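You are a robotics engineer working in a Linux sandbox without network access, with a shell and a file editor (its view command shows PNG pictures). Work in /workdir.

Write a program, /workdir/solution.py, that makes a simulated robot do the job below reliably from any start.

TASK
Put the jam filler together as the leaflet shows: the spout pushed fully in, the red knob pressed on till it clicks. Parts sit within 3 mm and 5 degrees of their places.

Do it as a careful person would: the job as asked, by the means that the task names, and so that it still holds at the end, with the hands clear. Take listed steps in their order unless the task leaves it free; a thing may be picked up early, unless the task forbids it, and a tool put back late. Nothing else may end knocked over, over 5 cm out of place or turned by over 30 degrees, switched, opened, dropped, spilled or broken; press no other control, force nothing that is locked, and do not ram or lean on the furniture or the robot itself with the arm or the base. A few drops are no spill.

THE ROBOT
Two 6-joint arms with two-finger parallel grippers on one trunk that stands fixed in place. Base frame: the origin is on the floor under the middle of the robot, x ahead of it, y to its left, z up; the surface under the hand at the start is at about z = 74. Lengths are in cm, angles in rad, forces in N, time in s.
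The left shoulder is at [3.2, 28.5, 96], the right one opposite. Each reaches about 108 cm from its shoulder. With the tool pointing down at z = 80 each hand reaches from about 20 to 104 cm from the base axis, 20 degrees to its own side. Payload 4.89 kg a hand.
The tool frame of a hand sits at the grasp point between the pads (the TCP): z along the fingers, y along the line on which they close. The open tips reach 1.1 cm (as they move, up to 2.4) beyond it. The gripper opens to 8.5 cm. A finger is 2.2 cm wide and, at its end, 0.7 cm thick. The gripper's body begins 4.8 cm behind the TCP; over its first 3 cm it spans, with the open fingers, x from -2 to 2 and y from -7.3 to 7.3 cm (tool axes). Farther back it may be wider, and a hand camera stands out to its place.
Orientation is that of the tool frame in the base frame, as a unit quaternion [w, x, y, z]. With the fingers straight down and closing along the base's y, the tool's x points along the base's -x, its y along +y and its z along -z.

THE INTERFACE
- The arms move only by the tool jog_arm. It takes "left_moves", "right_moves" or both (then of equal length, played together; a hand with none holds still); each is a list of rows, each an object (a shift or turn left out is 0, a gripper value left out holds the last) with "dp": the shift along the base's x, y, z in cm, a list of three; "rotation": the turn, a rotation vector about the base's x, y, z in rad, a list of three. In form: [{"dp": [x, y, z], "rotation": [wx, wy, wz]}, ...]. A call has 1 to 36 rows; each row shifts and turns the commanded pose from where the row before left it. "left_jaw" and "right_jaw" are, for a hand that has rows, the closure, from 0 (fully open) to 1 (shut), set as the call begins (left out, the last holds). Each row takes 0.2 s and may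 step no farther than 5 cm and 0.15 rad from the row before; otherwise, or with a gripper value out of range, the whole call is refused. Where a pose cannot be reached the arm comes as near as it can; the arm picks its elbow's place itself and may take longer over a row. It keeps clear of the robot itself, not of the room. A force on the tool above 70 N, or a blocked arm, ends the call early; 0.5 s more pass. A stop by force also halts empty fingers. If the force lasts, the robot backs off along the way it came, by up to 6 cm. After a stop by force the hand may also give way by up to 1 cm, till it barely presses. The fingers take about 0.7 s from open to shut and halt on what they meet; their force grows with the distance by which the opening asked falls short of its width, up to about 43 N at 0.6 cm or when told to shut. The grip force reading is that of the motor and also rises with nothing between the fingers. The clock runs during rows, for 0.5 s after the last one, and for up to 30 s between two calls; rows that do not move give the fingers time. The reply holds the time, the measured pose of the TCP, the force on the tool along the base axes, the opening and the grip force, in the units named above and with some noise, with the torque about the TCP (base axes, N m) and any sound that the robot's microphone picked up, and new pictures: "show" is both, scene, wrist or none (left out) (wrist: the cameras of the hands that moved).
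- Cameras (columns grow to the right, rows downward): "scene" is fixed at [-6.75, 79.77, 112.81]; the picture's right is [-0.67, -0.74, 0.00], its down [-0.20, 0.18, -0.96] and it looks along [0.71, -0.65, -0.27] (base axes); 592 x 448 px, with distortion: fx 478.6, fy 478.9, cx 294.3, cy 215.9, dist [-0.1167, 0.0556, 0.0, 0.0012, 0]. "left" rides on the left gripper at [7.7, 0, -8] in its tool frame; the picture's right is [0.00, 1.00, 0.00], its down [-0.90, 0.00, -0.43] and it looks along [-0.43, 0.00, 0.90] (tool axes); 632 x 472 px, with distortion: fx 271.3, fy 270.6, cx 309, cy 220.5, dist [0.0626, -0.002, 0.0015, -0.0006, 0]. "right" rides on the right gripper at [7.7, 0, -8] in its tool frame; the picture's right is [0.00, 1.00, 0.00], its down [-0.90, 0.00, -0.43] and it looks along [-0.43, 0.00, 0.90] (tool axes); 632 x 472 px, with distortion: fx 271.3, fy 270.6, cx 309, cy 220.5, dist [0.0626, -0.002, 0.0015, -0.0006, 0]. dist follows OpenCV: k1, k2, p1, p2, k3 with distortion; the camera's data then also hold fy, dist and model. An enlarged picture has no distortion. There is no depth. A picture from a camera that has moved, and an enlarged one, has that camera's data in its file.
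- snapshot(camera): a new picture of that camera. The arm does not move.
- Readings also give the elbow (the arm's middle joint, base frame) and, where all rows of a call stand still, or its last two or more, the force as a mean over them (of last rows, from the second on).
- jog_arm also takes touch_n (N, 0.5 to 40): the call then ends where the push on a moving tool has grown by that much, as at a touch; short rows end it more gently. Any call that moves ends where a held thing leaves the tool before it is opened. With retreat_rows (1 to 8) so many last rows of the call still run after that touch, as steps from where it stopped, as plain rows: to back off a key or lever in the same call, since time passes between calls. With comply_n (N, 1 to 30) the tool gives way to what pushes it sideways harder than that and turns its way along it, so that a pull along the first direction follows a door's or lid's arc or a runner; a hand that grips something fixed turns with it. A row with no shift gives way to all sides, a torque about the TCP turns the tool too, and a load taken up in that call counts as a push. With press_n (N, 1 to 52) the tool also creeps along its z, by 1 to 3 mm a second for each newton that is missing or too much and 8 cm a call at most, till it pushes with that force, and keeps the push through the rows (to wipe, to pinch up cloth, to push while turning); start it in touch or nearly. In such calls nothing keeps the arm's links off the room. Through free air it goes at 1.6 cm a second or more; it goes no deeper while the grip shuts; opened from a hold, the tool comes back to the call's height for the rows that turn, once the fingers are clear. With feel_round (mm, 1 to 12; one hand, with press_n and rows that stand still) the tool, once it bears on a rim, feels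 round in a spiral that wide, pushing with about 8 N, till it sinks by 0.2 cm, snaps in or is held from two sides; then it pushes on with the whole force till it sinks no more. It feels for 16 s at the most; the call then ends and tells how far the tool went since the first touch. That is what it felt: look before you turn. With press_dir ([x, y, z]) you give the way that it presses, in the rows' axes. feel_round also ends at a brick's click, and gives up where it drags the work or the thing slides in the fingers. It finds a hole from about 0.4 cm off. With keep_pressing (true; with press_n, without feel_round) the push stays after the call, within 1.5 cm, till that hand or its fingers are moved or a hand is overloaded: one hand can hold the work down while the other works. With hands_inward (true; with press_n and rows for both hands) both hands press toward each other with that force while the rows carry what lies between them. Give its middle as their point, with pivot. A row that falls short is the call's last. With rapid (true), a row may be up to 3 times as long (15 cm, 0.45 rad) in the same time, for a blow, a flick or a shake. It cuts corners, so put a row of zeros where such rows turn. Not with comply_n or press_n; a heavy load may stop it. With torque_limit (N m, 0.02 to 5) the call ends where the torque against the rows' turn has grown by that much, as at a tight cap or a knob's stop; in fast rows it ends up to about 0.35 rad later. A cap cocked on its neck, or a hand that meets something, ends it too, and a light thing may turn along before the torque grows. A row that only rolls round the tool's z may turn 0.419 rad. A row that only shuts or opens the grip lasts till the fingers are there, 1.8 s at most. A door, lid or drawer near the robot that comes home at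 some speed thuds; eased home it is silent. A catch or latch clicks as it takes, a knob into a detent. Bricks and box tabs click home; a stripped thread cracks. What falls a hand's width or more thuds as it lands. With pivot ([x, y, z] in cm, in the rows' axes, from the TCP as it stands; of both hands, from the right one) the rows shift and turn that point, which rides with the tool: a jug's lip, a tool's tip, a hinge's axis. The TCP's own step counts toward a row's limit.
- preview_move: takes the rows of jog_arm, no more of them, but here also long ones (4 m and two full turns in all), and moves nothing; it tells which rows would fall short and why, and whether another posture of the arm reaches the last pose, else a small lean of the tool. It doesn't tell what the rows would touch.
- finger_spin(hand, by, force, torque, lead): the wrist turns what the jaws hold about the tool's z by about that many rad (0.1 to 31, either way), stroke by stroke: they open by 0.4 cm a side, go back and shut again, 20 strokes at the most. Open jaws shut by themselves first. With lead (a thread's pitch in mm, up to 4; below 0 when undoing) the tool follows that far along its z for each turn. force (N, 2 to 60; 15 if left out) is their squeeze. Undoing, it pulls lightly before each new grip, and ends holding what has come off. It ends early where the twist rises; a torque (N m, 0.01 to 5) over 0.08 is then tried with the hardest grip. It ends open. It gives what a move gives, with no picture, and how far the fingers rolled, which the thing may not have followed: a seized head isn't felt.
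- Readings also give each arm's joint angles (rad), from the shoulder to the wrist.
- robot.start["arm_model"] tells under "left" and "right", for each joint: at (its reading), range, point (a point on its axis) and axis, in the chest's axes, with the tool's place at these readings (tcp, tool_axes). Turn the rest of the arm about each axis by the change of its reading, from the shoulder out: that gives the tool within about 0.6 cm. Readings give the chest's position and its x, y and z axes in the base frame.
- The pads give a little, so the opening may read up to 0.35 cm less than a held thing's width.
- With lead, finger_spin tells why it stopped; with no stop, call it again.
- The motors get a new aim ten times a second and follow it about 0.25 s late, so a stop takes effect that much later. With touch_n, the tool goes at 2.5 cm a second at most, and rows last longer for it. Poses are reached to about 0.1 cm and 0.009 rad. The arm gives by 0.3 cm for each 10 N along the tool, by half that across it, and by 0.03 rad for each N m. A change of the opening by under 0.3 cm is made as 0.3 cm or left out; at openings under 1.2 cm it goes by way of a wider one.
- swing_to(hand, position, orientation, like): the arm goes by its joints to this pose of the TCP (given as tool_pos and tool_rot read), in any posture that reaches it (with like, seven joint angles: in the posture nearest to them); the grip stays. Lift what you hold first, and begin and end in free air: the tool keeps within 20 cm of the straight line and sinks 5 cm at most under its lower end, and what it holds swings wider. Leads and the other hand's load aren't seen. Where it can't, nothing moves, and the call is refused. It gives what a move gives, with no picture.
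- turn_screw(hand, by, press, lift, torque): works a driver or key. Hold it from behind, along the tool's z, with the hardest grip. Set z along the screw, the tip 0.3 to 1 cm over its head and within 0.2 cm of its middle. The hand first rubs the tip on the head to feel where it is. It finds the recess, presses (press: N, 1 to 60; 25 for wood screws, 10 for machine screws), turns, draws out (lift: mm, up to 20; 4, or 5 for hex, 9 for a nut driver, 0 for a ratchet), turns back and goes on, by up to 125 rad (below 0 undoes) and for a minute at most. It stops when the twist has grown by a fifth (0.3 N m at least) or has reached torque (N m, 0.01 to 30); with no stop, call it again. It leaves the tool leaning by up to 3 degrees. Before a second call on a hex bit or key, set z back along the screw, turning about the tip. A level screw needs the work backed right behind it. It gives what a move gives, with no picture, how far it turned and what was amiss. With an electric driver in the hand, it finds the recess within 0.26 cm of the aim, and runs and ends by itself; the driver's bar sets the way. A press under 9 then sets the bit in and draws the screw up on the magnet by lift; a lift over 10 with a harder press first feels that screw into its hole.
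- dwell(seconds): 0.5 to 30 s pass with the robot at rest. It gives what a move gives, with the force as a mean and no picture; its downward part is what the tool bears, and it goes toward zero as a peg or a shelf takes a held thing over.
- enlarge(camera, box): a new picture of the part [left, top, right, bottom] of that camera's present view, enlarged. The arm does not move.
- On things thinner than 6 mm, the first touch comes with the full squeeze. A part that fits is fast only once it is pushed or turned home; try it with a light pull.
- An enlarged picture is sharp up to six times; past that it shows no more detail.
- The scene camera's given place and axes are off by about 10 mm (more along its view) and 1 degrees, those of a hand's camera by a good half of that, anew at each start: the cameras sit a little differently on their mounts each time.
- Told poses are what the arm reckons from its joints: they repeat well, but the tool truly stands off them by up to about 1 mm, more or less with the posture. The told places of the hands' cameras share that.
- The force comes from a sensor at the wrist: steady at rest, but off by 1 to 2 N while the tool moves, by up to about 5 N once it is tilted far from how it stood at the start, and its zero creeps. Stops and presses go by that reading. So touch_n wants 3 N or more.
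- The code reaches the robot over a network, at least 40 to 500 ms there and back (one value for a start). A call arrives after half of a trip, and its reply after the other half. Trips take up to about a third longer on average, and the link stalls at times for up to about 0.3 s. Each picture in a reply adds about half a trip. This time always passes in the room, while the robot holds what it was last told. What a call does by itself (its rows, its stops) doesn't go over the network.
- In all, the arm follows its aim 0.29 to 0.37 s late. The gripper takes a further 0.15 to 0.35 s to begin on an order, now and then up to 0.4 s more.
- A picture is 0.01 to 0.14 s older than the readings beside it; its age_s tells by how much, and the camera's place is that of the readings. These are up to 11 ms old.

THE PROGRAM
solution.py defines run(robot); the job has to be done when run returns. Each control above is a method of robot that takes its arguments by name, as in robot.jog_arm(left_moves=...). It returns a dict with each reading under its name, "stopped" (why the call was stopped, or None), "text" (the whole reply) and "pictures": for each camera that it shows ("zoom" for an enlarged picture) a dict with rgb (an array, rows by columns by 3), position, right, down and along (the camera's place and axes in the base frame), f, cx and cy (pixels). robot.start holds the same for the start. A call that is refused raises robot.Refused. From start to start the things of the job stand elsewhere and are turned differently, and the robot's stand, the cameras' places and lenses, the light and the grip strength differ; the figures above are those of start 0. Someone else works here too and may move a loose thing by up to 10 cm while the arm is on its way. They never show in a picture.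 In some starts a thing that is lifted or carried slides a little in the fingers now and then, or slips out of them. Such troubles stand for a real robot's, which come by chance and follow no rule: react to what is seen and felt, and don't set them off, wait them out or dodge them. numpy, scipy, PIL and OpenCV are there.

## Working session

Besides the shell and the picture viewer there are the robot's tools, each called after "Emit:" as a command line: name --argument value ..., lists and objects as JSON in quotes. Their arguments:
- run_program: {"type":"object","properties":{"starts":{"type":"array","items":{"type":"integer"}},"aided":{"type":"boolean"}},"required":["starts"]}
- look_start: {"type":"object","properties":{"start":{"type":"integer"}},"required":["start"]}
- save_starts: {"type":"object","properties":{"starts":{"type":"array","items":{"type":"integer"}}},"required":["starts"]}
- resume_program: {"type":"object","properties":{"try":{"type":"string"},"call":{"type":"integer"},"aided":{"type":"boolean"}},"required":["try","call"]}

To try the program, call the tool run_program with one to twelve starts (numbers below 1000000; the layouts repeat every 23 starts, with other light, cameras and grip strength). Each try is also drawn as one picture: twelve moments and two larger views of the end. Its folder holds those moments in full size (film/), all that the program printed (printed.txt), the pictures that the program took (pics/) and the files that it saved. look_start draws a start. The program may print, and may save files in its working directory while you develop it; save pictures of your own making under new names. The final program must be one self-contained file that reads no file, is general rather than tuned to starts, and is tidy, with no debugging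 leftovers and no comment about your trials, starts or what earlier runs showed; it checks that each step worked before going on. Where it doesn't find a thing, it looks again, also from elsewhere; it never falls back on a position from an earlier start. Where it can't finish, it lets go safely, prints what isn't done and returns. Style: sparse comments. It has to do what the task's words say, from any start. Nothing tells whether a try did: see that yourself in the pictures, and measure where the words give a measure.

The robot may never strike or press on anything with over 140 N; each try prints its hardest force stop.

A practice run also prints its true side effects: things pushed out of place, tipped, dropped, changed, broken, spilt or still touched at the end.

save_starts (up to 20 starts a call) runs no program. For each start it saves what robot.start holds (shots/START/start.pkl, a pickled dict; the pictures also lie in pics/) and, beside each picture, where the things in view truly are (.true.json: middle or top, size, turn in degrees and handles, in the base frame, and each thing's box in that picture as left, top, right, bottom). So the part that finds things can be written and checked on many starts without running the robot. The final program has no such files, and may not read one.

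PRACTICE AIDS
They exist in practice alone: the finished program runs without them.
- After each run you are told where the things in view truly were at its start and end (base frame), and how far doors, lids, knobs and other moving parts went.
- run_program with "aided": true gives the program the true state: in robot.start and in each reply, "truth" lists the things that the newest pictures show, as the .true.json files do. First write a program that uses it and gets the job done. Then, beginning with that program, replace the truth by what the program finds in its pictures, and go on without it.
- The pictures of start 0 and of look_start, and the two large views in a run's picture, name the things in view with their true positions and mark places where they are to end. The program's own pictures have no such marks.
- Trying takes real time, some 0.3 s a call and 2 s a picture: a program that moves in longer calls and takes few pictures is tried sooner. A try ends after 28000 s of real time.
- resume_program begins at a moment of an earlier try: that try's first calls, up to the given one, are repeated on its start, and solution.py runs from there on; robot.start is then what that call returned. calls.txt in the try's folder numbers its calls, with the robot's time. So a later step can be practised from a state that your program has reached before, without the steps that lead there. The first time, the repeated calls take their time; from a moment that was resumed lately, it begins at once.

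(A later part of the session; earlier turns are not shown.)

```bash
cd /workdir; cat dev/p1_geom.py dev/p2_view.py
```

```text
import functools
import itertools

import cv2
import numpy as np
from scipy.optimize import least_squares
from scipy.spatial.transform import Rotation

X, Y, Z = np.eye(3)
RNG = np.random.default_rng(0)


# ---------------------------------------------------------------- geometry

def vec(*values):
    return np.array(values, float)


def unit(v):
    return v / np.maximum(np.linalg.norm(v, axis=-1, keepdims=True), 1e-9)


def length(v):
    return np.linalg.norm(v, axis=-1)


def rotation(w):
    return Rotation.from_rotvec(w).as_matrix()


def turn(axis, degrees):
    return rotation(np.radians(degrees) * axis)


def rotvec(R):
    return Rotation.from_matrix(R).as_rotvec()


def angle(a, b):
    return np.degrees(np.arccos(np.clip(unit(a) @ unit(b), -1, 1)))


def frame(position=(0, 0, 0), R=np.eye(3)):
    T = np.eye(4)
    T[:3, :3], T[:3, 3] = R, position
    return T


def bases(z, x):
    """Rotations whose z is as given and whose x is as near as can be."""
    z = unit(z)
    y = unit(np.cross(z, x))
    return np.stack([np.cross(y, z), y, z], -1)


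def along(position, axis):
    return frame(position, bases(axis, X if abs(unit(axis)[2]) > 0.94 else Z))


def inverse(T):
    return frame(-T[:3, :3].T @ T[:3, 3], T[:3, :3].T)


def apply(T, points):
    return np.asarray(points, float) @ T[:3, :3].T + T[:3, 3]


def carry(frames, points):
    """The points as placed by each of several frames."""
    return points @ frames[:, :3, :3].transpose(0, 2, 1) + frames[:, None, :3, 3]


def shifted(T, d):
    T = np.array(T)
    T[..., :3, 3] += d
    return T


def nudged(T, d, centre):
    """T shifted by d[:3] and turned by d[3:] about centre."""
    R = rotation(d[3:])
    return frame(centre + d[:3] + R @ (T[:3, 3] - centre), R @ T[:3, :3])


def difference(T, T0):
    return np.r_[T[:3, 3] - T0[:3, 3], rotvec(T[:3, :3] @ T0[:3, :3].T)]


def motion(A, B):
    """The least motion that takes A's origin and z axis to B's."""
    R = turn(unit(np.cross(A[:3, 2], B[:3, 2])), angle(A[:3, 2], B[:3, 2]))
    return frame(B[:3, 3] - R @ A[:3, 3], R)


def line_points(a, b, step):
    n = max(1, int(round(length(b - a) / step)))
    return a + np.outer((np.arange(n) + 0.5) / n, b - a), np.tile(unit(b - a), (n, 1))


class Lathe:
    """A solid of revolution about z; its (radius, height) outline runs up the outside."""
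    CELL, RIM = 0.02, 1.5

    def __init__(self, outline, crease=20):
        self.outline = p = np.array(outline, float)
        self.side = np.roll(p, -1, 0) - p
        self.normal = unit(self.side[:, ::-1] * (1, -1))
        self.real = p[:, 0] + np.roll(p[:, 0], -1) > 0
        self.sharp = (self.normal * np.roll(self.normal, 1, 0)).sum(1) < np.cos(np.radians(crease))
        self.low = vec(0, p[:, 1].min() - self.RIM)
        self.high = p.max(0) + self.RIM
        self.centre = vec(0, 0, (p[:, 1].min() + p[:, 1].max()) / 2)
        self.half = vec(p[:, 0].max(), p[:, 0].max(), np.ptp(p[:, 1]) / 2)
        self.radius = np.hypot(p[:, 0], p[:, 1] - self.centre[2]).max()

    def table(self):
        r, h = np.meshgrid(*(np.arange(a, b + 2 * self.CELL, self.CELL)
                             for a, b in zip(self.low, self.high)), indexing="ij")
        r = r + 1e-6
        near, inside = np.full(r.shape, np.inf), np.zeros(r.shape, bool)
        for (r0, h0), (dr, dh) in zip(self.outline[self.real], self.side[self.real]):
            t = np.clip(((r - r0) * dr + (h - h0) * dh) / (dr * dr + dh * dh), 0, 1)
            near = np.minimum(near, np.hypot(r - r0 - t * dr, h - h0 - t * dh))
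            if dh:
                inside ^= ((h0 > h) != (h0 + dh > h)) & (r < r0 + (h - h0) * dr / dh)
        return np.where(inside, -near, near).astype(np.float32)

    def distance(self, p):
        r, h = np.hypot(p[..., 0], p[..., 1]), p[..., 2]
        rc, hc = np.minimum(r, self.high[0]), np.clip(h, self.low[1], self.high[1])
        i, j = (rc / self.CELL + 0.5).astype(int), ((hc - self.low[1]) / self.CELL + 0.5).astype(int)
        return self.table[i, j] + np.hypot(r - rc, h - hc)

    def edges(self, eye, step):
        """Points and tangents of the creases and the outline, as seen from eye."""
        found = []
        rho, phi = np.hypot(eye[0], eye[1]) + 1e-9, np.arctan2(eye[1], eye[0])
        for i, (r, h) in enumerate(self.outline):
            if r > 0:
                n = max(10, int(2 * np.pi * r / step))
                a = (np.arange(n) + 0.37 * i) * 2 * np.pi / n
                if not self.sharp[i]:
                    sight = np.column_stack([rho * np.cos(a - phi) - r, np.full(n, eye[2] - h)])
                    a = a[(sight @ self.normal[i]) * (sight @ self.normal[i - 1]) < 0]
                c, s = np.cos(a), np.sin(a)
                found.append((np.column_stack([r * c, r * s, h + 0 * a]), np.column_stack([-s, c, 0 * a])))
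            (nr, nh), (dr, dh) = self.normal[i], self.side[i]
            if self.real[i] and nr > 0.05:
                k = (nr * r - nh * (eye[2] - h)) / (nr * rho)
                for a in (phi + np.arccos(k), phi - np.arccos(k)) if abs(k) < 1 else ():
                    out = vec(np.cos(a), np.sin(a), 0)
                    found.append(line_points(out * r + Z * h, out * (r + dr) + Z * (h + dh), step))
        return [np.vstack(part) for part in zip(*found)]

    def surface(self, step):
        rings = np.vstack([np.vstack([p, line_points(p, p + s, step)[0]]) if length(s) > step else p
                           for p, s in zip(self.outline[self.real], self.side[self.real])])
        points = []
        for r, h in rings:
            a = np.linspace(0, 2 * np.pi, max(1, int(2 * np.pi * r / step + 0.9)), endpoint=False)
            points.append(np.column_stack([r * np.cos(a), r * np.sin(a), h + 0 * a]))
        return np.vstack(points)


class Block:
    """A box between two corners; its drawn edges stop short of the rounded corners."""

    def __init__(self, low, high, corner=0.0):
        self.low, self.high, self.corner = vec(*low), vec(*high), corner
        self.centre, self.half = (self.low + self.high) / 2, (self.high - self.low) / 2
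        self.radius = length(self.half)

    def distance(self, p):
        q = np.abs(p - self.centre) - self.half
        return length(np.maximum(q, 0)) + np.minimum(q.max(-1), 0)

    def grid(self, step, inset=0.0):
        reach = np.maximum(self.half - inset, 0)
        axes = [np.linspace(-r, r, 1 + int(np.ceil(2 * r / step - 0.1))) for r in reach]
        return self.centre + np.array(list(itertools.product(*axes)))

    def edges(self, eye, step):
        found = []
        for k, u, v in itertools.product(range(2 if self.corner else 3), (-1, 1), (-1, 1)):
            middle = self.centre + np.roll((0, u, v), k) * self.half
            reach = np.eye(3)[k] * (self.half[k] - self.corner)
            found.append(line_points(middle - reach, middle + reach, 2 * step))
        return [np.vstack(part) for part in zip(*found)]


class Beads:
    """A chain of spheres."""

    def __init__(self, centres, radii):
        self.centres, self.radii = centres, radii
        self.centre = centres.mean(0)
        self.radius = (length(centres - self.centre) + radii).max()

    def distance(self, p):
        return (length(p[..., None, :] - self.centres) - self.radii).min(-1)


class Body:
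    """Shapes at fixed places in one frame."""

    def __init__(self, *shapes):
        self.shapes = [s if isinstance(s, tuple) else (s, np.eye(4)) for s in shapes]
        self.into = [inverse(T) for _, T in self.shapes]
        self.centre = apply(self.shapes[0][1], self.shapes[0][0].centre)
        self.radius = max(length(apply(T, s.centre) - self.centre) + s.radius for s, T in self.shapes)

    def distance(self, p):
        return np.min([s.distance(apply(T, p)) for (s, _), T in zip(self.shapes, self.into)], 0)

    def edges(self, eye, step):
        found = []
        for (shape, T), into in zip(self.shapes, self.into):
            points, tangents = shape.edges(apply(into, eye), step)
            found.append((apply(T, points), tangents @ T[:3, :3].T))
        return [np.vstack(part) for part in zip(*found)]


def hidden(shape, points, eye, depth=0.025):
    """Which sight lines from the points to the eye pass through the shape."""
    ray = unit(eye - points)
    middle = ((shape.centre - points) * ray).sum(1)
    half = np.sqrt(np.maximum(shape.radius ** 2 - ((shape.centre - points) ** 2).sum(1) + middle ** 2, 0))
    t, end = np.maximum(middle - half, 0.06), np.minimum(middle + half, length(eye - points) - 1)
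    blocked = np.zeros(len(points), bool)
    live = np.flatnonzero(t < end)
    while len(live):
        ahead = t[live, None] + np.arange(4) * 0.08
        d = shape.distance(points[live, None] + ahead[..., None] * ray[live, None])
        blocked[live] = d.min(1) < -depth
        t[live] = ahead[:, -1] + np.maximum(0.7 * d[:, -1], 0.1)
        live = live[~blocked[live] & (t[live] < end[live])]
    return blocked


class Coil:
    """A helical wire along z whose ends are closed."""

    def __init__(self, radius, wire, height, turns, dead):
        self.r, self.wire, self.turns, self.dead = radius, wire, turns, dead
        self.rise = height - 2 * wire
        self.centre, self.radius = vec(0, 0, height / 2), np.hypot(radius + wire, height / 2)
        self.spacing = 2.6 * self.radius

    def height(self, turns):
        return self.wire + self.rise * np.clip((turns - self.dead) / (self.turns - 2 * self.dead), 0, 1)

    def distance(self, p):
        turns = np.arctan2(p[..., 1], p[..., 0])[..., None] / (2 * np.pi) + np.arange(int(self.turns) + 2)
        gap = np.abs(p[..., 2:] - self.height(turns)) + 9 * ((turns < 0) | (turns > self.turns))
        return np.hypot(np.hypot(p[..., 0], p[..., 1]) - self.r, gap.min(-1)) - self.wire

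    def edges(self, eye, step):
        turns = np.arange(0, self.turns, step / (2 * np.pi * self.r))
        a = 2 * np.pi * turns
        line = np.column_stack([self.r * np.cos(a), self.r * np.sin(a), self.height(turns)])
        ahead = np.column_stack([self.r * np.cos(a + 0.01), self.r * np.sin(a + 0.01),
                                 self.height(turns + 0.005 / np.pi)])
        tangents = unit(ahead - line)
        side = self.wire * unit(np.cross(tangents, eye - line))
        return np.vstack([line + side, line - side]), np.vstack([tangents, tangents])


# ---------------------------------------------------------------- pictures and edge fitting

def in_sight(points, eye, blinds, depth=0.025):
    seen = np.ones(len(points), bool)
    for shape, T in blinds:
        into = inverse(T)
        seen[seen] = ~hidden(shape, apply(into, points[seen]), apply(into, eye), depth)
    return seen


class View:
    """An enlarged picture, its camera and the things that may block its sight."""

    def __init__(self, picture, mount=np.eye(4), blinds=()):
        self.rgb = np.ascontiguousarray(picture["rgb"])
        self.f, self.c = picture["f"], vec(picture["cx"], picture["cy"])
        self.told = self.camera(picture)
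        self.size = vec(*self.rgb.shape[1::-1])
        self.blinds, self.screens = list(blinds), []
        self.remount(mount)
        smooth = cv2.GaussianBlur(self.rgb.astype(np.float32), (0, 0), 0.9)
        gx, gy = (cv2.Scharr(smooth, -1, *d, scale=1 / 32) for d in ((1, 0), (0, 1)))
        self.tensor = np.dstack([(a * b).sum(2) for a, b in ((gx, gx), (gx, gy), (gy, gy))])
        self.grain = max(1.0, np.sqrt(np.percentile(self.tensor[..., 0] + self.tensor[..., 2], 40)))

    @staticmethod
    def camera(picture):
        axes = np.column_stack([picture["right"], picture["down"], picture["along"]])
        return frame(picture["position"], rotation(rotvec(axes)))

    def remount(self, mount):
        self.T = self.told @ mount
        self.eye, self.R = self.T[:3, 3], self.T[:3, :3]

    def slide(self, d):
        self.T = shifted(self.T, d)
        self.eye, self.blinds = self.T[:3, 3], [(shape, shifted(T, d)) for shape, T in self.blinds]

    def project(self, points):
        q = (points - self.eye) @ self.R
        return q[..., :2] / np.maximum(q[..., 2:], 1e-3) * self.f + self.c

    def ray(self, pixels):
        q = (np.asarray(pixels, float) - self.c) / self.f
        return unit(np.concatenate([q, np.ones_like(q[..., :1])], -1) @ self.R.T)

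    def on_level(self, pixels, z):
        ray = self.ray(pixels)
        return self.eye + ray * (z - self.eye[2]) / np.minimum(ray[..., 2:], -1e-3)

    def scale(self, point):
        """Pixels per cm at a point."""
        return self.f / max((point - self.eye) @ self.R[:, 2], 1.0)

    def sees(self, points, margin=3):
        uv = self.project(points)
        ok = ((uv > margin) & (uv < self.size - margin - 1)).all(1)
        ok[ok] = in_sight(points[ok], self.eye, self.blinds + self.screens)
        return ok

    def outline(self, shape, T, step):
        """The visible edge points of a shape, their pixels, and their normals in the picture."""
        eye = apply(inverse(T), self.eye)
        points, tangents = shape.edges(eye, step)
        keep = ~hidden(shape, points, eye)
        points, tangents = apply(T, points[keep]), tangents[keep] @ T[:3, :3].T
        keep = self.sees(points) & (np.abs((unit(points - self.eye) * tangents).sum(1)) < 0.97)
        points, tangents = points[keep], tangents[keep]
        uv = self.project(points)
        return points, uv, unit(self.project(points + 0.01 * tangents) - uv)[:, ::-1] * (1, -1)

    def sample(self, image, uv):
        return cv2.remap(image, uv.astype(np.float32), None, cv2.INTER_LINEAR)

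    def busy(self):
        """How clearly each pixel lies on an edge, from 0 to 1."""
        excess = np.maximum(np.sqrt(self.tensor[..., 0] + self.tensor[..., 2]) / self.grain - 1.8, 0)
        return excess / (excess + 2)

    def directions(self, blur):
        """The edges' normals as double-angle vectors, blurred."""
        xx, xy, yy = np.moveaxis(self.tensor, 2, 0)
        field = np.dstack([xx - yy, 2 * xy]) * (self.busy / (xx + yy + 1e-6))[..., None]
        return cv2.GaussianBlur(field, (0, 0), blur) * np.hypot(blur, 2)

    def crossings(self, uv, normals, reach):
        """Strength and exact offset of the picture's edges along each normal, for each pixel."""
        offsets = np.arange(-reach - 1, reach + 2)
        J = self.sample(self.tensor, uv[:, None] + offsets[:, None] * normals[:, None])
        nx, ny = normals[:, :1], normals[:, 1:]
        energy = np.maximum(J[..., 0] * nx * nx + 2 * J[..., 1] * nx * ny + J[..., 2] * ny * ny, 0)
        aligned = np.clip((energy / (J[..., 0] + J[..., 2] + 1e-6) - 0.72) / 0.18, 0, 1)[:, 1:-1]
        m = np.sqrt(energy) / self.grain
        a, b, c = m[:, :-2], m[:, 1:-1], m[:, 2:]
        excess = np.maximum(b - 1.2, 0)
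        strength = ((b >= a) & (b > c)) * aligned * excess / (excess + 1.0)
        return strength, offsets[1:-1] + np.clip(0.5 * (a - c) / np.minimum(a - 2 * b + c, -1e-6), -0.5, 0.5)

    def slopes(self, points, normals, centre):
        """Pixels that each point moves along its normal for a shift, and a turn about centre."""
        q = (points - self.eye) @ self.R
        n = normals * self.f / q[:, 2:]
        g = np.column_stack([n, -(n * q[:, :2]).sum(1) / q[:, 2]]) @ self.R.T
        return np.hstack([g, np.cross(points - centre, g)])


class Camera:
    """A camera on a carrier; mount is how it truly sits, as against what the robot tells."""

    def __init__(self, robot, name, carrier):
        picture = robot.start["pictures"][name]
        self.robot, self.name = robot, name
        self.lens, self.mount = inverse(carrier) @ View.camera(picture), np.eye(4)
        self.focal, self.middle = picture["f"], vec(picture["cx"], picture["cy"])
        self.size = vec(*picture["rgb"].shape[1::-1])

    def picture(self, carrier, blinds, point=None, radius=None):
        """An enlarged picture round a point, or the whole view."""
        half, centre = self.size / 2, self.size / 2
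        if point is not None:
            q = apply(inverse(carrier @ self.lens @ self.mount), point)
            q[2] = max(q[2], 3.0)
            half = self.size * np.clip(self.focal * radius * length(q) / q[2] ** 2 / self.size[1], 1 / 12, 0.5)
            centre = np.clip(self.middle + self.focal * q[:2] / q[2], half, self.size - half)
        box = [int(round(v)) for v in (*(centre - half), *(centre + half))]
        return View(self.robot.enlarge(camera=self.name, box=box)["pictures"]["zoom"], self.mount, blinds)


def widen(strength, sigma):
    out = strength.copy()
    for k in range(1, min(int(2.3 * sigma) + 1, strength.shape[1])):
        w = np.exp(-0.5 * (k / sigma) ** 2)
        np.maximum(out[:, k:], w * strength[:, :-k], out=out[:, k:])
        np.maximum(out[:, :-k], w * strength[:, k:], out=out[:, :-k])
    return out


def shares(uv, cell):
    """Weights by which edges that fall together in the picture count only once."""
    return 1 / np.maximum(1 - ((uv[:, None] - uv) ** 2).sum(2) / cell ** 2, 0).sum(1)


class Fit:
    """The pose near T at which a shape's edges best meet those of the views.

    The columns of freedom are the shifts and turns (about the shape's centre) that may be
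    expected; the sight lines of a pair of views may also miss each other a little. The score
    is the share of the edges that are met, beyond chance.
    """

    def __init__(self, shape, T, views, freedom, points=260):
        self.shape, self.T, self.views, self.freedom = shape, T, views, freedom
        self.score, self.scores, self.count = 0.0, [], 0
        self.moved = np.zeros(freedom.shape[1] + 1)
        self.skews = np.zeros((len(views), 3))
        if len(views) == 2:
            self.skews = np.outer((0.035, -0.035), unit(np.cross(*(self.centre - view.eye for view in views))))
        self.step = getattr(shape, "spacing", shape.radius) * 26 / points
        for scale in (1.0, 0.3):
            self.search(scale)
        for sigma in (1.6, 1.0):
            self.polish(sigma)

    @property
    def centre(self):
        return apply(self.T, self.shape.centre)

    def move(self, d):
        self.T = nudged(self.T, self.freedom @ d[:-1], self.centre)
        self.moved += d

    def measure(self, scale):
        """How each visible edge point moves with the pose, and which edges of the pictures lie across it."""
        traces, slopes = [], []
        for view, skew in zip(self.views, self.skews):
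            points, uv, normals = view.outline(self.shape, shifted(self.T, self.moved[-1] * skew), self.step)
            if len(points) >= 8:
                J = view.slopes(points, normals, self.centre)
                slopes.append(np.column_stack([J @ self.freedom, J[:, :3] @ skew]))
                traces.append((view, uv, normals))
        if not traces:
            return None
        J = np.vstack(slopes)
        spread = scale * length(J)
        reach = int(np.clip(2.5 * spread.max(), 9, 90))
        strength, offset = zip(*(view.crossings(uv, normals, reach) for view, uv, normals in traces))
        weights = [shares(uv, 1.3 * self.step * view.scale(self.centre)) for view, uv, _ in traces]
        return J, np.vstack(strength), np.vstack(offset), spread.mean(), weights

    def search(self, scale):
        data = self.measure(scale)
        if data is None:
            return
        J, strength, _, spread, weights = data
        J, weights = J.astype(np.float32), np.concatenate(weights, dtype=np.float32)
        rows, width = np.arange(len(J)) * strength.shape[1], strength.shape[1]
        cloud = RNG.normal(size=(700, J.shape[1])) * scale
        cloud[0] = 0
        for stage in range(6):
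            sigma = max(1.1, 0.22 * spread * 0.62 ** stage)
            table = widen(strength, sigma)
            table -= 0.7 * cv2.blur(table, (2 * int(4 * sigma) + 1, 1))
            table[:, [0, -1]] = 0
            index = np.clip((cloud.astype(np.float32) @ J.T + width / 2).astype(np.int32), 0, width - 1)
            merit = table.ravel()[index + rows] @ weights / weights.sum() - 0.002 * ((cloud + self.moved) ** 2).sum(1)
            best = cloud[np.argsort(-merit)[:30]]
            stir = (best[RNG.integers(30, size=320)] - best[RNG.integers(30, size=320)]) * 0.45
            stir += RNG.normal(size=stir.shape) * 0.12 * scale * 0.62 ** stage
            cloud = np.vstack([best, best[RNG.integers(30, size=320) ** 2 // 30] + stir])
        self.move(best[0])

    def polish(self, sigma):
        data = self.measure(0)
        if data is None:
            self.score, self.scores, self.count = 0.0, [], 0
            return
        J, strength, offset, _, weights = data
        d = np.zeros(len(self.moved))
        for _ in range(8):
            miss = offset - (J @ d)[:, None]
            pull = strength * np.exp(-0.5 * (miss / sigma) ** 2)
            pick = np.arange(len(J)), pull.argmax(1)
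            w = pull[pick]
            H = J.T @ (J * w[:, None]) + np.eye(len(d))
            d += np.linalg.solve(H, J.T @ (w * miss[pick]) - self.moved - d)
        self.move(d)
        chance = widen(strength, sigma).mean(1)
        met = (w - chance) / (1 - chance)
        self.score, self.count = np.average(met, weights=np.concatenate(weights)), len(met)
        parts = np.split(met, np.cumsum([len(some) for some in weights])[:-1])
        self.scores = [np.average(part, weights=some) for part, some in zip(parts, weights)]


def freedom(shift, tilt=0.0, spin=0.0, axis=Z):
    """Expected shifts (cm, along the base axes), tilt of an axis and spin about it (degrees)."""
    B = np.zeros((6, 6))
    B[:3, :3] = np.diag(np.broadcast_to(shift, 3))
    B[3:, 3:] = along((0, 0, 0), axis)[:3, :3] * np.radians([tilt, tilt, spin])
    return B[:, B.any(0)]
```

```bash
cd /workdir; cat dev/p3_things.py dev/p4_robot.py
```

```text
# ---------------------------------------------------------------- the things of the job

def cylinder(radius, low, high):
    return Lathe([(0, low), (radius, low), (radius, high), (0, high)])


# Parts have z along their axis, from the end that is fitted first; the ball has its middle at 0.
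SHAPES = {
    "ball": Lathe([(0.8 * np.sin(a) * (a < 3.1), -0.8 * np.cos(a)) for a in np.linspace(0, np.pi, 19)]),
    "spring": Lathe([(0.85, 0), (1.05, 0), (1.05, 3.2), (0.85, 3.2)]),
    "plunger": Lathe([(0, 0), (0.9, 0), (1.03, 0.15), (1.03, 2), (0.6, 2), (0.6, 11.4), (0.4, 11.4),
                      (0.4, 12.48), (0.28, 12.6), (0, 12.6)]),
    "hopper": Lathe([(1.65, 0), (2.06, 0), (2.06, 1.8), (5.12, 5.5), (5.12, 8), (4.84, 8), (4.84, 5.5),
                     (1.65, 1.75)]),
    "cover": Lathe([(0.65, 0), (4.6, 0), (4.6, 0.7), (5.3, 0.7), (5.3, 1), (1.3, 1), (1.3, 2.7), (1.2, 2.8),
                    (0.65, 2.8)]),
    "knob": Lathe([(0.55, 0), (1.09, 0), (1.52, 0.6), (1.8, 1.12), (1.8, 2.1), (1.6, 2.53), (0.82, 3.1),
                   (0, 3.1), (0, 1.3), (0.42, 1.3), (0.42, 0.15)], crease=44),
    "spout": Lathe([(0, 0), (0.45, 0), (0.6, 0.17), (0.6, 1.8), (1.05, 1.8), (1.15, 1.9), (1.15, 3.9),
                    (1.05, 4), (0.42, 4), (0.42, 7.9), (0.3, 8.4), (0, 8.4)]),
}
LOOKS = {**SHAPES, "spring": Coil(0.925, 0.083, 3.2, 7, 0.85)}
RESTS = {"ball": (0,), "spring": (0, 90), "plunger": (88, 0), "hopper": (0, 61, 38, 180), "cover": (0, 160),
         "knob": (0, 137, 90, 180), "spout": (90,)}
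SKINS = {name: shape.surface(0.25 + shape.radius / 8) for name, shape in SHAPES.items()}

# The pump's and the board's frames lie on the board's top, on the pump's axis; the port faces -x.
PORT = along((0, 0, 4.7), -X)
BARREL = Body(
    Lathe([(0, 1.5), (2.9, 1.5), (2.9, 1.88), (2.6, 2.2), (2.6, 6.8), (2.4, 7), (1.6, 7), (1.6, 8.45),
           (1.45, 8.6), (1.25, 8.6), (1.1, 8.45), (1.1, 3.6), (0, 3.6)]),
    (Lathe([(0, 2), (1.2, 2), (1.2, 4.67), (0.8, 4.67), (0.62, 4.48), (0.62, 2.7), (0, 2.7)]), PORT))
PLATE = Block((-8.5, -7.5, 0.3), (5.5, 7.5, 1.45), 0.4)
PUMP = Body(*BARREL.shapes, PLATE)
BOARD = Body(
    Block((-17, -26, -1.2), (8, 26, 0), 1.0),
    (cylinder(1.5, 0, 1.3), frame((1, -18, 0))),
    (cylinder(0.75, 0, 1.3), frame((-11.5, 20, 0))),
    (cylinder(0.9, 0, 1.2), frame((-12, 13, 0))),
    (Lathe([(1.2, 0), (1.9, 0), (1.9, 2.2), (1.2, 2.2)]), frame((3, 12, 0))),
    Block((-14.75, 3.95, 0), (-12.25, 4.85, 2.15)),
    Block((-14.7, -1.45, 0), (-12.3, -0.55, 2.15)))
HOLDERS = {"ball": frame((-12, 13, 1.8)), "plunger": frame((3, 12, 0)), "spout": along((-13.5, 5.3, 2), -Y)}
SEATS = {"ball": frame(3.6 * Z), "spring": frame(3.6 * Z), "plunger": frame(6.8 * Z), "hopper": frame(7 * Z),
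         "cover": frame(14.3 * Z), "knob": frame(18.2 * Z), "spout": PORT @ frame(2.9 * Z)}
# Measured back from each seat: where a part meets what is already there, and where it may be let go.
ENTRIES = {"ball": (6.2,), "spring": (5,), "plunger": (1.8,), "hopper": (12.4, 1.6), "cover": (5.1,), "knob": (1.2,),
           "spout": (1.8,)}
RELEASES = {"ball": (5.7, 6.0, 6.3), "spring": (3.8, 4.1, 4.4), "plunger": (0,), "hopper": (0, 0.4, 0.8), "cover": (0,),
            "knob": (0.15,), "spout": (0,)}
STAND = Body(*PUMP.shapes, *BOARD.shapes)
SURFACE = 74.0
TABLE = Block((-21, -44, -40), (90, 110, -1.2))
TRAYS = Block((18.3, -47, -2), (60, 4.5, 3.4))
SURROUNDS = Body(TABLE, TRAYS, Block((23, 4.5, -2), (60, 110, 7)), Block((-150, -80, -80), (90, -54.5, 150)))
UNSEEN = Block((-21, -44, 0), (22, 40, 13))
LEAFLET = Body((Block((0, -21, 0), (0.3, 21, 30.4)), frame((-9.65, 0, 0.3), turn(Y, 30.5))),
               Block((-9.65, -21, 0), (9.65, 21, 0.3)))
LEAFLET_SOLID = Body(*LEAFLET.shapes, Block((-3, -16, 0), (9.6, 16, 11)), Block((1, -16, 11), (6.5, 16, 20)))


def clearance(obstacles, points, radii=0.0, enough=3.0):
    """The least gap between the obstacles and each row of spheres, up to enough."""
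    flat = points.reshape(-1, 3)
    radii = np.broadcast_to(radii, points.shape[:-1]).ravel()
    gap = np.full(len(flat), enough)
    low, high = flat - radii[:, None] - enough, flat + radii[:, None] + enough
    for body, T in obstacles:
        for shape, place in getattr(body, "shapes", [(body, np.eye(4))]):
            place = T @ place
            centre, half = apply(place, shape.centre), np.abs(place[:3, :3]) @ shape.half
            near = np.flatnonzero(low[:, 2] < centre[2] + half[2])
            near = near[((low[near] < centre + half) & (high[near] > centre - half)).all(1)]
            if len(near):
                gap[near] = np.minimum(gap[near], shape.distance(apply(inverse(place), flat[near])) - radii[near])
    return gap.reshape(points.shape[:-1]).min(-1)


class Room:
    """Where everything was last seen."""

    def __init__(self):
        self.board = self.pump = self.leaflet = None
        self.parts = {}
        self.surveyed = False

    def obstacles(self, skip=()):
        known = [(SURROUNDS, self.board), (BOARD, self.board), (PUMP, self.pump), (LEAFLET_SOLID, self.leaflet)]
        if not self.surveyed:
            known.append((UNSEEN, self.board))
        known += [(SHAPES[name], T) for name, T in self.parts.items() if name not in skip]
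        return [(shape, T) for shape, T in known if T is not None]

    def blinds(self, skip=()):
        known = [(BOARD, self.board), (PUMP, self.pump), (LEAFLET, self.leaflet)]
        known += [(SHAPES[name], T) for name, T in self.parts.items() if name not in skip and name != "spring"]
        return [(shape, T) for shape, T in known if T is not None and not (shape is PUMP and "pump" in skip)]

    def way_out(self, name, T):
        """The straight move that frees a part from where it is."""
        seat = self.pump @ SEATS[name]
        off = inverse(seat) @ T
        if length(off[:2, 3]) < 1.5 and -1 < off[2, 3] < 14 and off[2, 2] > 0.9:
            return seat[:3, 2] * max(ENTRIES[name][0] + 1.5 - off[2, 3], 2)
        lifts = np.outer((1.5, 2.5, 3.5, 5), Z)
        return lifts[clearance(self.obstacles((name,)), apply(T, SKINS[name]) + lifts[:, None], enough=1.0).argmax()]


# ---------------------------------------------------------------- the robot's shape and joints

DOWN = np.diag([-1.0, 1, -1])
WIDE = 8.52
CAMERA = frame((8.2, 0, -9.6), turn(Y, -25.4))
HAND_CENTRES = np.array([(0, 0, -0.5), (0, 3.5, -4), (0, -3.5, -4), (0, 3, -8.5), (0, -3, -8.5), (8.2, 0, -9.6),
                         (-4, 0, -10), (0, 0, -13), (0, 0, -17)])
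HAND_RADII = vec(3.2, 4, 4, 4.3, 4.3, 2.8, 3, 4.3, 4.3)


def fingertip(opening):
    """How far the fingertips reach beyond the TCP."""
    return np.sqrt(5.75 ** 2 - (opening / 2 - 0.56) ** 2) - 3.3


def closure(opening):
    return float(np.clip(1 - opening / WIDE, 0, 1))


def link(a, b, thickness, width):
    a, b = vec(0, *a), vec(0, *b)
    z = unit(b - a)
    box = Block((-width / 2, -thickness / 2, -0.4), (width / 2, thickness / 2, length(b - a) + 0.4))
    return box, frame(a, np.column_stack([X, np.cross(z, X), z]))


@functools.lru_cache(None)
def gripper(opening):
    """The gripper's body in the tool frame, and spheres that fill it."""
    y, tip = opening / 2, fingertip(opening)
    swing = 0.7 - np.arcsin((y - 0.56) / 5.75)
    knee = (3.06 + 3.21 * np.cos(swing - 0.19), -8.35 + 3.21 * np.sin(swing - 0.19))
    pad = Block((-1.1, y, tip - 3.85), (1.1, y + 0.72, tip))
    finger = [(Block((-0.75, y + 0.7, tip - 3.9), (0.75, y + 1.42, tip - 0.6)), np.eye(4)),
              link((y + 0.9, tip - 4.3), (y + 2.77, tip - 5.1), 1.4, 2.8),
              link((y + 0.76, tip - 4.6), (1.32, -7.75), 1.3, 3.9),
              link((y + 2.77, tip - 5.1), knee, 1.3, 2.0)]
    other = frame(R=turn(Z, 180))
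    boxes = finger + [(box, other @ T) for box, T in finger] + [
        (Block((-1.7, -2.0, -8), (1.7, 2.0, -5)), np.eye(4)),
        (Block((-2, -4.2, -10.8), (2, 4.2, -6.8)), np.eye(4)),
        (Block((-5.7, -1.5, -12.2), (-3.2, 1.5, -8.2)), np.eye(4)),
        (Block((-1.5, -1.6, -1.5), (1.5, 1.6, 1.5)), CAMERA)]
    spheres = [(pad.grid(0.72), 0.0), (apply(other, pad.grid(0.72)), 0.0), (vec(5.5, 0, -11.4)[None], 1.7),
               (np.outer(np.arange(-13, -21, -2.5), Z), 4.9)]
    for box, T in boxes:
        r = box.half.min()
        spheres.append((apply(T, box.grid(1.5 * r, 0.8 * r)), 1.15 * r + 0.25))
    body = Body((pad, np.eye(4)), (pad, other), *boxes[:-1])
    return body, np.vstack([p for p, _ in spheres]), np.concatenate([np.full(len(p), r) for p, r in spheres])


class Arm:
    """Kinematics with the elbow up and the wrist unflipped; the left arm mirrors the right."""
    UPPER, FORE, ASIDE, WRIST, TOOL = 42.5, 39.2, 13.35, 10.0, 24.2
    LOW = vec(-1.0, -1.0, 0.22, -1.0, 0.2, -2.95)
    HIGH = vec(1.6, 1.8, 2.7, 4.6, 2.8, 2.95)
    LEVER = vec(85, 85, 55, 28, 25, 9)
    RADII = np.r_[np.full(7, 7.0), np.full(9, 6.2), np.full(7, 4.8)]

    def __init__(self, side, start):
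        self.mirror = vec(1, -1, 1) if side == "left" else vec(1, 1, 1)
        self.base = np.add(start["chest position"], start["arm_model"][side]["point"][0])

    def joints(self, T):
        """The joint angles for each tool pose, and whether they are in range."""
        x, z = T[:, :3, 0] * self.mirror, T[:, :3, 2] * self.mirror
        centre = (T[:, :3, 3] - self.base) * self.mirror - self.TOOL * z
        pan = np.arctan2(centre[:, 1], centre[:, 0]) - np.arcsin(np.minimum(self.ASIDE / length(centre[:, :2]), 1))
        ahead = np.column_stack([np.cos(pan), np.sin(pan), 0 * pan])
        bend = np.arccos(np.clip((z * np.cross(Z, ahead)).sum(1), -1, 1))
        pitch = np.arctan2((z * ahead).sum(1), -z[:, 2])
        u = -np.cos(pitch)[:, None] * ahead - np.sin(pitch)[:, None] * Z
        wrist = centre + self.WRIST * u
        r, h = (wrist * ahead).sum(1), wrist[:, 2]
        cosine = (r * r + h * h - self.UPPER ** 2 - self.FORE ** 2) / (2 * self.UPPER * self.FORE)
        elbow = np.arccos(np.clip(cosine, -1, 1))
        lift = np.arctan2(r, h) - np.arctan2(self.FORE * np.sin(elbow), self.UPPER + self.FORE * np.cos(elbow))
        roll = np.arctan2((x * np.cross(z, u)).sum(1), (x * u).sum(1))
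        q = np.column_stack([pan, lift, elbow, lift + elbow + pitch, bend, roll])
        return q, ((q > self.LOW) & (q < self.HIGH)).all(1)

    @classmethod
    def strain(cls, q):
        """A price for postures near the ends of the joints' ranges."""
        return (np.clip(1 - np.minimum(q - cls.LOW, cls.HIGH - q) / 0.35, 0, 1) ** 2).sum(-1)

    def place(self, q):
        """The tool poses for rows of joint angles, and the centres of spheres along the links."""
        pan, lift, elbow, nod, bend, roll = q.T[:, :, None]
        ahead = np.cos(pan) * X + np.sin(pan) * Y
        aside = np.cross(Z, ahead)
        pitch = nod - lift - elbow
        knee = self.UPPER * (np.sin(lift) * ahead + np.cos(lift) * Z)
        wrist = knee + self.FORE * (np.sin(lift + elbow) * ahead + np.cos(lift + elbow) * Z)
        u = -np.cos(pitch) * ahead - np.sin(pitch) * Z
        z = np.cos(bend) * aside + np.sin(bend) * (np.sin(pitch) * ahead - np.cos(pitch) * Z)
        x = np.cos(roll) * u + np.sin(roll) * np.cross(z, u)
        corner = wrist + self.ASIDE * aside
        T = np.tile(np.eye(4), (len(q), 1, 1))
        T[:, :3, 0], T[:, :3, 2] = x * self.mirror, z * self.mirror
        T[:, :3, 1] = np.cross(T[:, :3, 2], T[:, :3, 0])
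        T[:, :3, 3] = (corner - self.WRIST * u + self.TOOL * z) * self.mirror + self.base
        links = [knee * k + 13.8 * aside for k in (0.4, 0.6, 0.8, 1)] + [knee + k * aside for k in (-1, 6, 16)]
        links += [knee + (wrist - knee) * k + 0.7 * aside for k in np.linspace(0.15, 1.03, 9)]
        links += [wrist + 4.5 * aside, wrist + 9 * aside, corner + 2 * u, corner - 2 * u, corner - 6 * u]
        links += [corner - self.WRIST * u + k * z for k in (-2, 2)]
        return T, np.stack(links, 1) * self.mirror + self.base
```

```bash
cd /workdir; cat dev/p5_hand.py
```

```text
# ---------------------------------------------------------------- moving and looking

RUN_UP = 3.0
RELEASE_SPARE = 1.2


class Trouble(Exception):
    """A step did not go as it should."""


class PumpMoved(Trouble):
    """The pump is not where it was last seen."""


class Missing(Exception):
    """A thing can't be found."""


class Hand:
    def __init__(self, robot, side, room):
        self.robot, self.side, self.room = robot, side, room
        self.arm, self.heard_click = Arm(side, robot.start), False
        self.read(robot.start)
        self.aim = self.pose
        self.camera = Camera(robot, side, self.pose)
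        self.other = self.facing = None
        self.berth = 1.0
        self.load = self.hold = self.width = None

    def read(self, reply):
        w, x, y, z = reply[self.side + "_tool_rot"]
        self.pose = frame(reply[self.side + "_tool_pos"], Rotation.from_quat([x, y, z, w]).as_matrix())
        self.opening = reply[self.side + "_opening"]
        self.heard_click |= any(line.startswith("heard") and ("snap" in line or "click" in line)
                                for line in reply["text"].splitlines())
        self.reply = reply

    def send(self, poses, pace, still=0, **options):
        rows, origin, self.facing = [], self.aim, None
        for T in poses:
            d = difference(T, self.aim)
            n = int(max(length(d[:3]) / pace, length(d[3:]) / (0.035 * pace))) + 1
            rows += [{"dp": (d[:3] / n).tolist(), "rotation": (d[3:] / n).tolist()}] * n
            self.aim = T
        rows += [{}] * still
        for part in np.array_split(np.arange(len(rows)), (len(rows) + 35) // 36):
            self.read(self.robot.jog_arm(**{self.side + "_moves": [rows[i] for i in part]}, **options))
            stopped = "leant" if "leant on" in self.reply["text"] else self.reply["stopped"]
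            if stopped:
                break
        # The rows build on the commanded pose, which the robot does not tell; aim is kept in step with it.
        error = difference(self.pose, self.aim)
        if stopped and "row's line" in stopped:
            way = difference(self.aim, origin)
            share = (self.pose - origin)[:3, 3] @ way[:3] / max(way[:3] @ way[:3], 1e-9)
            self.aim = nudged(origin, share * way, origin[:3, 3])
        elif not stopped and length(error[:3]) < 0.13 and length(error[3:]) < 0.012:
            self.aim = nudged(self.aim, 0.4 * error, self.aim[:3, 3])
        elif stopped or "touch_n" not in options:
            self.aim = self.pose
        return stopped

    def jog(self, poses=(), width=None, pace=4.0, **options):
        """Go through the poses in straight rows; gives the reason for an early stop, if any."""
        if width is not None:
            options[self.side + "_jaw"] = closure(width)
        stopped = self.send(poses, pace, **options)
        if self.load and self.opening < 0.45 * self.width:
            name, T, self.load = self.load, self.pose @ self.hold, None
            self.room.parts[name] = shifted(T, Z * (self.room.board[2, 3] - apply(T, SKINS[name])[:, 2].min()))
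            mishap = f"the {name} slipped out of the fingers"
        elif stopped == "leant":
            self.berth += 1
            mishap = f"the {self.side} arm touched something"
        else:
            return stopped
        self.send([shifted(self.aim, 4 * Z - 2 * self.aim[:3, 2])], 1.0, touch_n=8)
        raise Trouble(mishap)

    def reach(self, poses, **options):
        """Go through free air, and insist on arriving."""
        goal = poses[-1]
        for _ in range(2):
            stopped = self.jog(poses, **options)
            miss = length(difference(self.pose, goal) * np.repeat((1, 12), 3))
            if not stopped and miss < 0.4:
                return
            if stopped or miss > 2:
                break
            poses, options = [goal], {"pace": 1.0}
        raise Trouble(f"the {self.side} arm did not arrive ({stopped})")

    def bringing(self, target):
        """The tool pose that puts the load at target, its spin aside."""
        T = self.pose @ self.hold
        return (frame(target[:3, 3] - T[:3, 3]) if self.load == "ball" else motion(T, target)) @ self.pose

    def let_go(self):
        """Open a little and draw the fingers back."""
        self.load = None
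        self.jog(width=self.width + RELEASE_SPARE, still=2)
        self.jog([shifted(self.aim, -RELEASE_SPARE * RUN_UP * self.aim[:3, 2])], pace=1.0, touch_n=8)

    def spheres(self):
        links = self.arm.place(self.arm.joints(self.pose[None])[0])[1][0]
        return np.vstack([links, apply(self.pose, HAND_CENTRES)]), np.r_[Arm.RADII, HAND_RADII]

    def gaps(self, T, opening=None, skip=(), alone=False):
        """The room left round the arm at each tool pose; below 0 where it would touch or can't go.

        With alone, its load and the other arm are left out.
        """
        q, ok = self.arm.joints(T)
        gap = np.where(ok, 3.0, -9.0)
        if not ok.any():
            return gap
        T, obstacles = T[ok], self.room.obstacles(skip)
        links, hand = self.arm.place(q[ok])[1], carry(T, HAND_CENTRES)
        folded = length(hand[:, :, None] - links[:, None, 9:17]) - HAND_RADII[:, None] - 5.5
        g = np.minimum(clearance(obstacles, links, Arm.RADII + self.berth), 4 * folded.min((1, 2)))
        if not alone:
            theirs, radii = self.other.spheres()
            apart = length(np.hstack([links, hand])[:, :, None] - theirs) - radii[:, None] - radii - 2.5
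            g = np.minimum(g, apart.min((1, 2)))
        _, points, radii = gripper(round(self.opening if opening is None else opening, 1))
        close = (g > -0.5) & (clearance(obstacles, hand, HAND_RADII, 2.0) < 2.0)
        if close.any():
            g[close] = np.minimum(g[close], clearance(obstacles, carry(T[close], points), radii))
        if self.load and not alone:
            g = np.minimum(g, clearance(obstacles, carry(T @ self.hold, SKINS[self.load])))
        gap[ok] = g
        return gap

    def route(self, goal, tries=600):
        """The legs of a clear path, or None. Trees of stops grow from both ends until they meet."""
        ends = np.array([self.aim, goal])
        margins, postures = self.gaps(ends), self.arm.joints(ends)[0]
        if margins[1] < 0:
            return None

        def leg(a, b):
            """The tool runs straight and turns as the joints would; near the ends less room will do."""
            qa, qb = self.arm.joints(np.array([a, b]))[0]
            share = np.linspace(0, 1, int(length((qb - qa) * Arm.LEVER) / 2) + 2)[:, None]
            T = self.arm.place(qa + share * (qb - qa))[0]
            T[:, :3, 3] = a[:3, 3] + share * (b - a)[:3, 3]
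            q = self.arm.joints(T)[0]
            gain = length((q[:, None] - postures) * Arm.LEVER) * (0.04 + 0.15 * np.maximum(-margins, 0))
            needed = np.minimum((margins - 0.1 + gain).min(1), 1.3)
            clear = np.abs(np.diff(q, axis=0)).max() < 0.35 and all(
                (self.gaps(T[some]) >= needed[some]).all() for some in (slice(None, None, -5), slice(1, None)))
            return [T] if clear else []

        def near(T, size):
            ways = (-T[:3, 2], Z, (Z - X + RNG.normal(size=3)) / 2, RNG.normal(size=3) / 2)
            kind = RNG.integers(len(ways))
            if kind == 3:
                q = self.arm.joints(T[None])[0] + RNG.normal(size=6) * size * (0, 0, 0, 0.03, 0.03, 0.06)
                T = frame(T[:3, 3], self.arm.place(q)[0][0, :3, :3])
            return shifted(T, size * ways[kind])

        def shortened(legs):
            for j in range(len(legs) - 1, 0, -1):
                direct = leg(legs[0][0], legs[j][-1])
                if direct:
                    return direct + shortened(legs[j + 1:])
            return legs and legs[:1] + shortened(legs[1:])

        path, trees = leg(*ends), [[(T, [])] for T in ends]
        for k in range(0 if path else tries):
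            mine, theirs = trees[k % 2], trees[1 - k % 2]
            T, trail = mine[int(len(mine) * RNG.random() ** 2)]
            stop = near(T, RNG.uniform(1, min(8 + k / 3, 20)))
            step = self.arm.joints(stop[None])[1][0] and stop[2, 3] < SURFACE + 50 and leg(T, stop)
            if step:
                mine.append((stop, trail + step))
                for T, rest in (theirs[0], min(theirs, key=lambda node: np.abs(node[0] - stop).sum()), theirs[-1]):
                    link = leg(stop, T)
                    if link:
                        there, back = (trail + step + link, rest)[::-1 if k % 2 else 1]
                        return shortened(there + [poses[::-1] for poses in back[::-1]])
        return path or None

    def travel(self, goal, legs=None):
        legs = legs or self.route(goal)
        if not legs:
            raise Trouble(f"no clear way for the {self.side} arm")
        pace, stops = 3.0 if self.load else 4.2, [self.aim]
        for poses in legs:
            for T, after in zip(poses[1:], poses[2:]):
                d = difference(after, stops[-1])
                if max(length(d[:3]), length(d[3:]) / 0.035) > pace:
                    stops.append(T)
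            stops += [poses[-1]] * 2
        self.reach(stops[1:], pace=pace)

    def park(self):
        home = frame(self.arm.base + self.arm.mirror * (34, 10, 12), DOWN)
        if length(difference(self.pose, home)) > 1:
            self.travel(home)

    def blinds(self):
        """The gripper, and the arm behind it."""
        centres, radii = self.spheres()
        behind = apply(inverse(self.pose), centres)[:, 2] < -9
        behind[:len(Arm.RADII)] = True
        return [(gripper(round(self.opening, 1))[0], self.pose), (Beads(centres[behind], radii[behind]), np.eye(4))]

    def picture(self, point=None, radius=None):
        return self.camera.picture(self.pose, self.blinds()[:1] + self.other.blinds(), point, radius)

    def face(self, point, distance, sight, scatter=0.4, spot=None, heading=None, marks=None, skip=(), most=np.inf,
             unlike=()):
        """Bring the camera to where it sees the point, about along sight and at that spot of its picture.

        At most that share of the marks may be hidden, and the sight must differ from that of the unlike views.
        """
        n = 700
        sights = unit(unit(sight) + RNG.normal(size=(n, 3)) * RNG.random((n, 1)) * scatter)
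        spots = RNG.uniform((-0.4, -0.5), (0.4, 0.05), (n, 2)) if spot is None else np.tile(spot, (n, 1))
        cameras = np.tile(np.eye(4), (n, 1, 1))
        cameras[:, :3, 3] = eyes = point - distance * sights
        cameras[:, :3, :3] = (bases(sights, RNG.normal(size=(n, 3)))
                              @ bases(np.column_stack([spots, np.ones(n)]), X).transpose(0, 2, 1))
        T = cameras @ inverse(self.camera.lens @ self.camera.mount)
        q, ok = self.arm.joints(T)
        for view in unlike:
            ok &= angle(sights, point - view.eye) > 28
        price = length((q - self.arm.joints(self.pose[None])[0]) * Arm.LEVER) / 50 + Arm.strain(q)
        price += np.where(ok, length(sights - unit(sight)) * 2 / scatter, np.inf)
        if heading is not None:
            price += 3 * length(cameras[:, :3, 0] - heading)
        best = np.argsort(price)[:min(300, ok.sum())]
        best = best[self.gaps(T[best]) > 1.5][:20]
        marks, blinds = point[None] if marks is None else marks, self.room.blinds(skip) + self.other.blinds()
        unseen = {i: 1 - in_sight(marks, eyes[i], blinds, 0.08).mean() for i in best}
        for i in sorted(best, key=lambda i: price[i] + 8 * unseen[i])[:4]:
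            legs = unseen[i] < most and self.route(T[i], 100)
            if legs:
                self.travel(T[i], legs)
                self.facing = point
                return True
        return False
```

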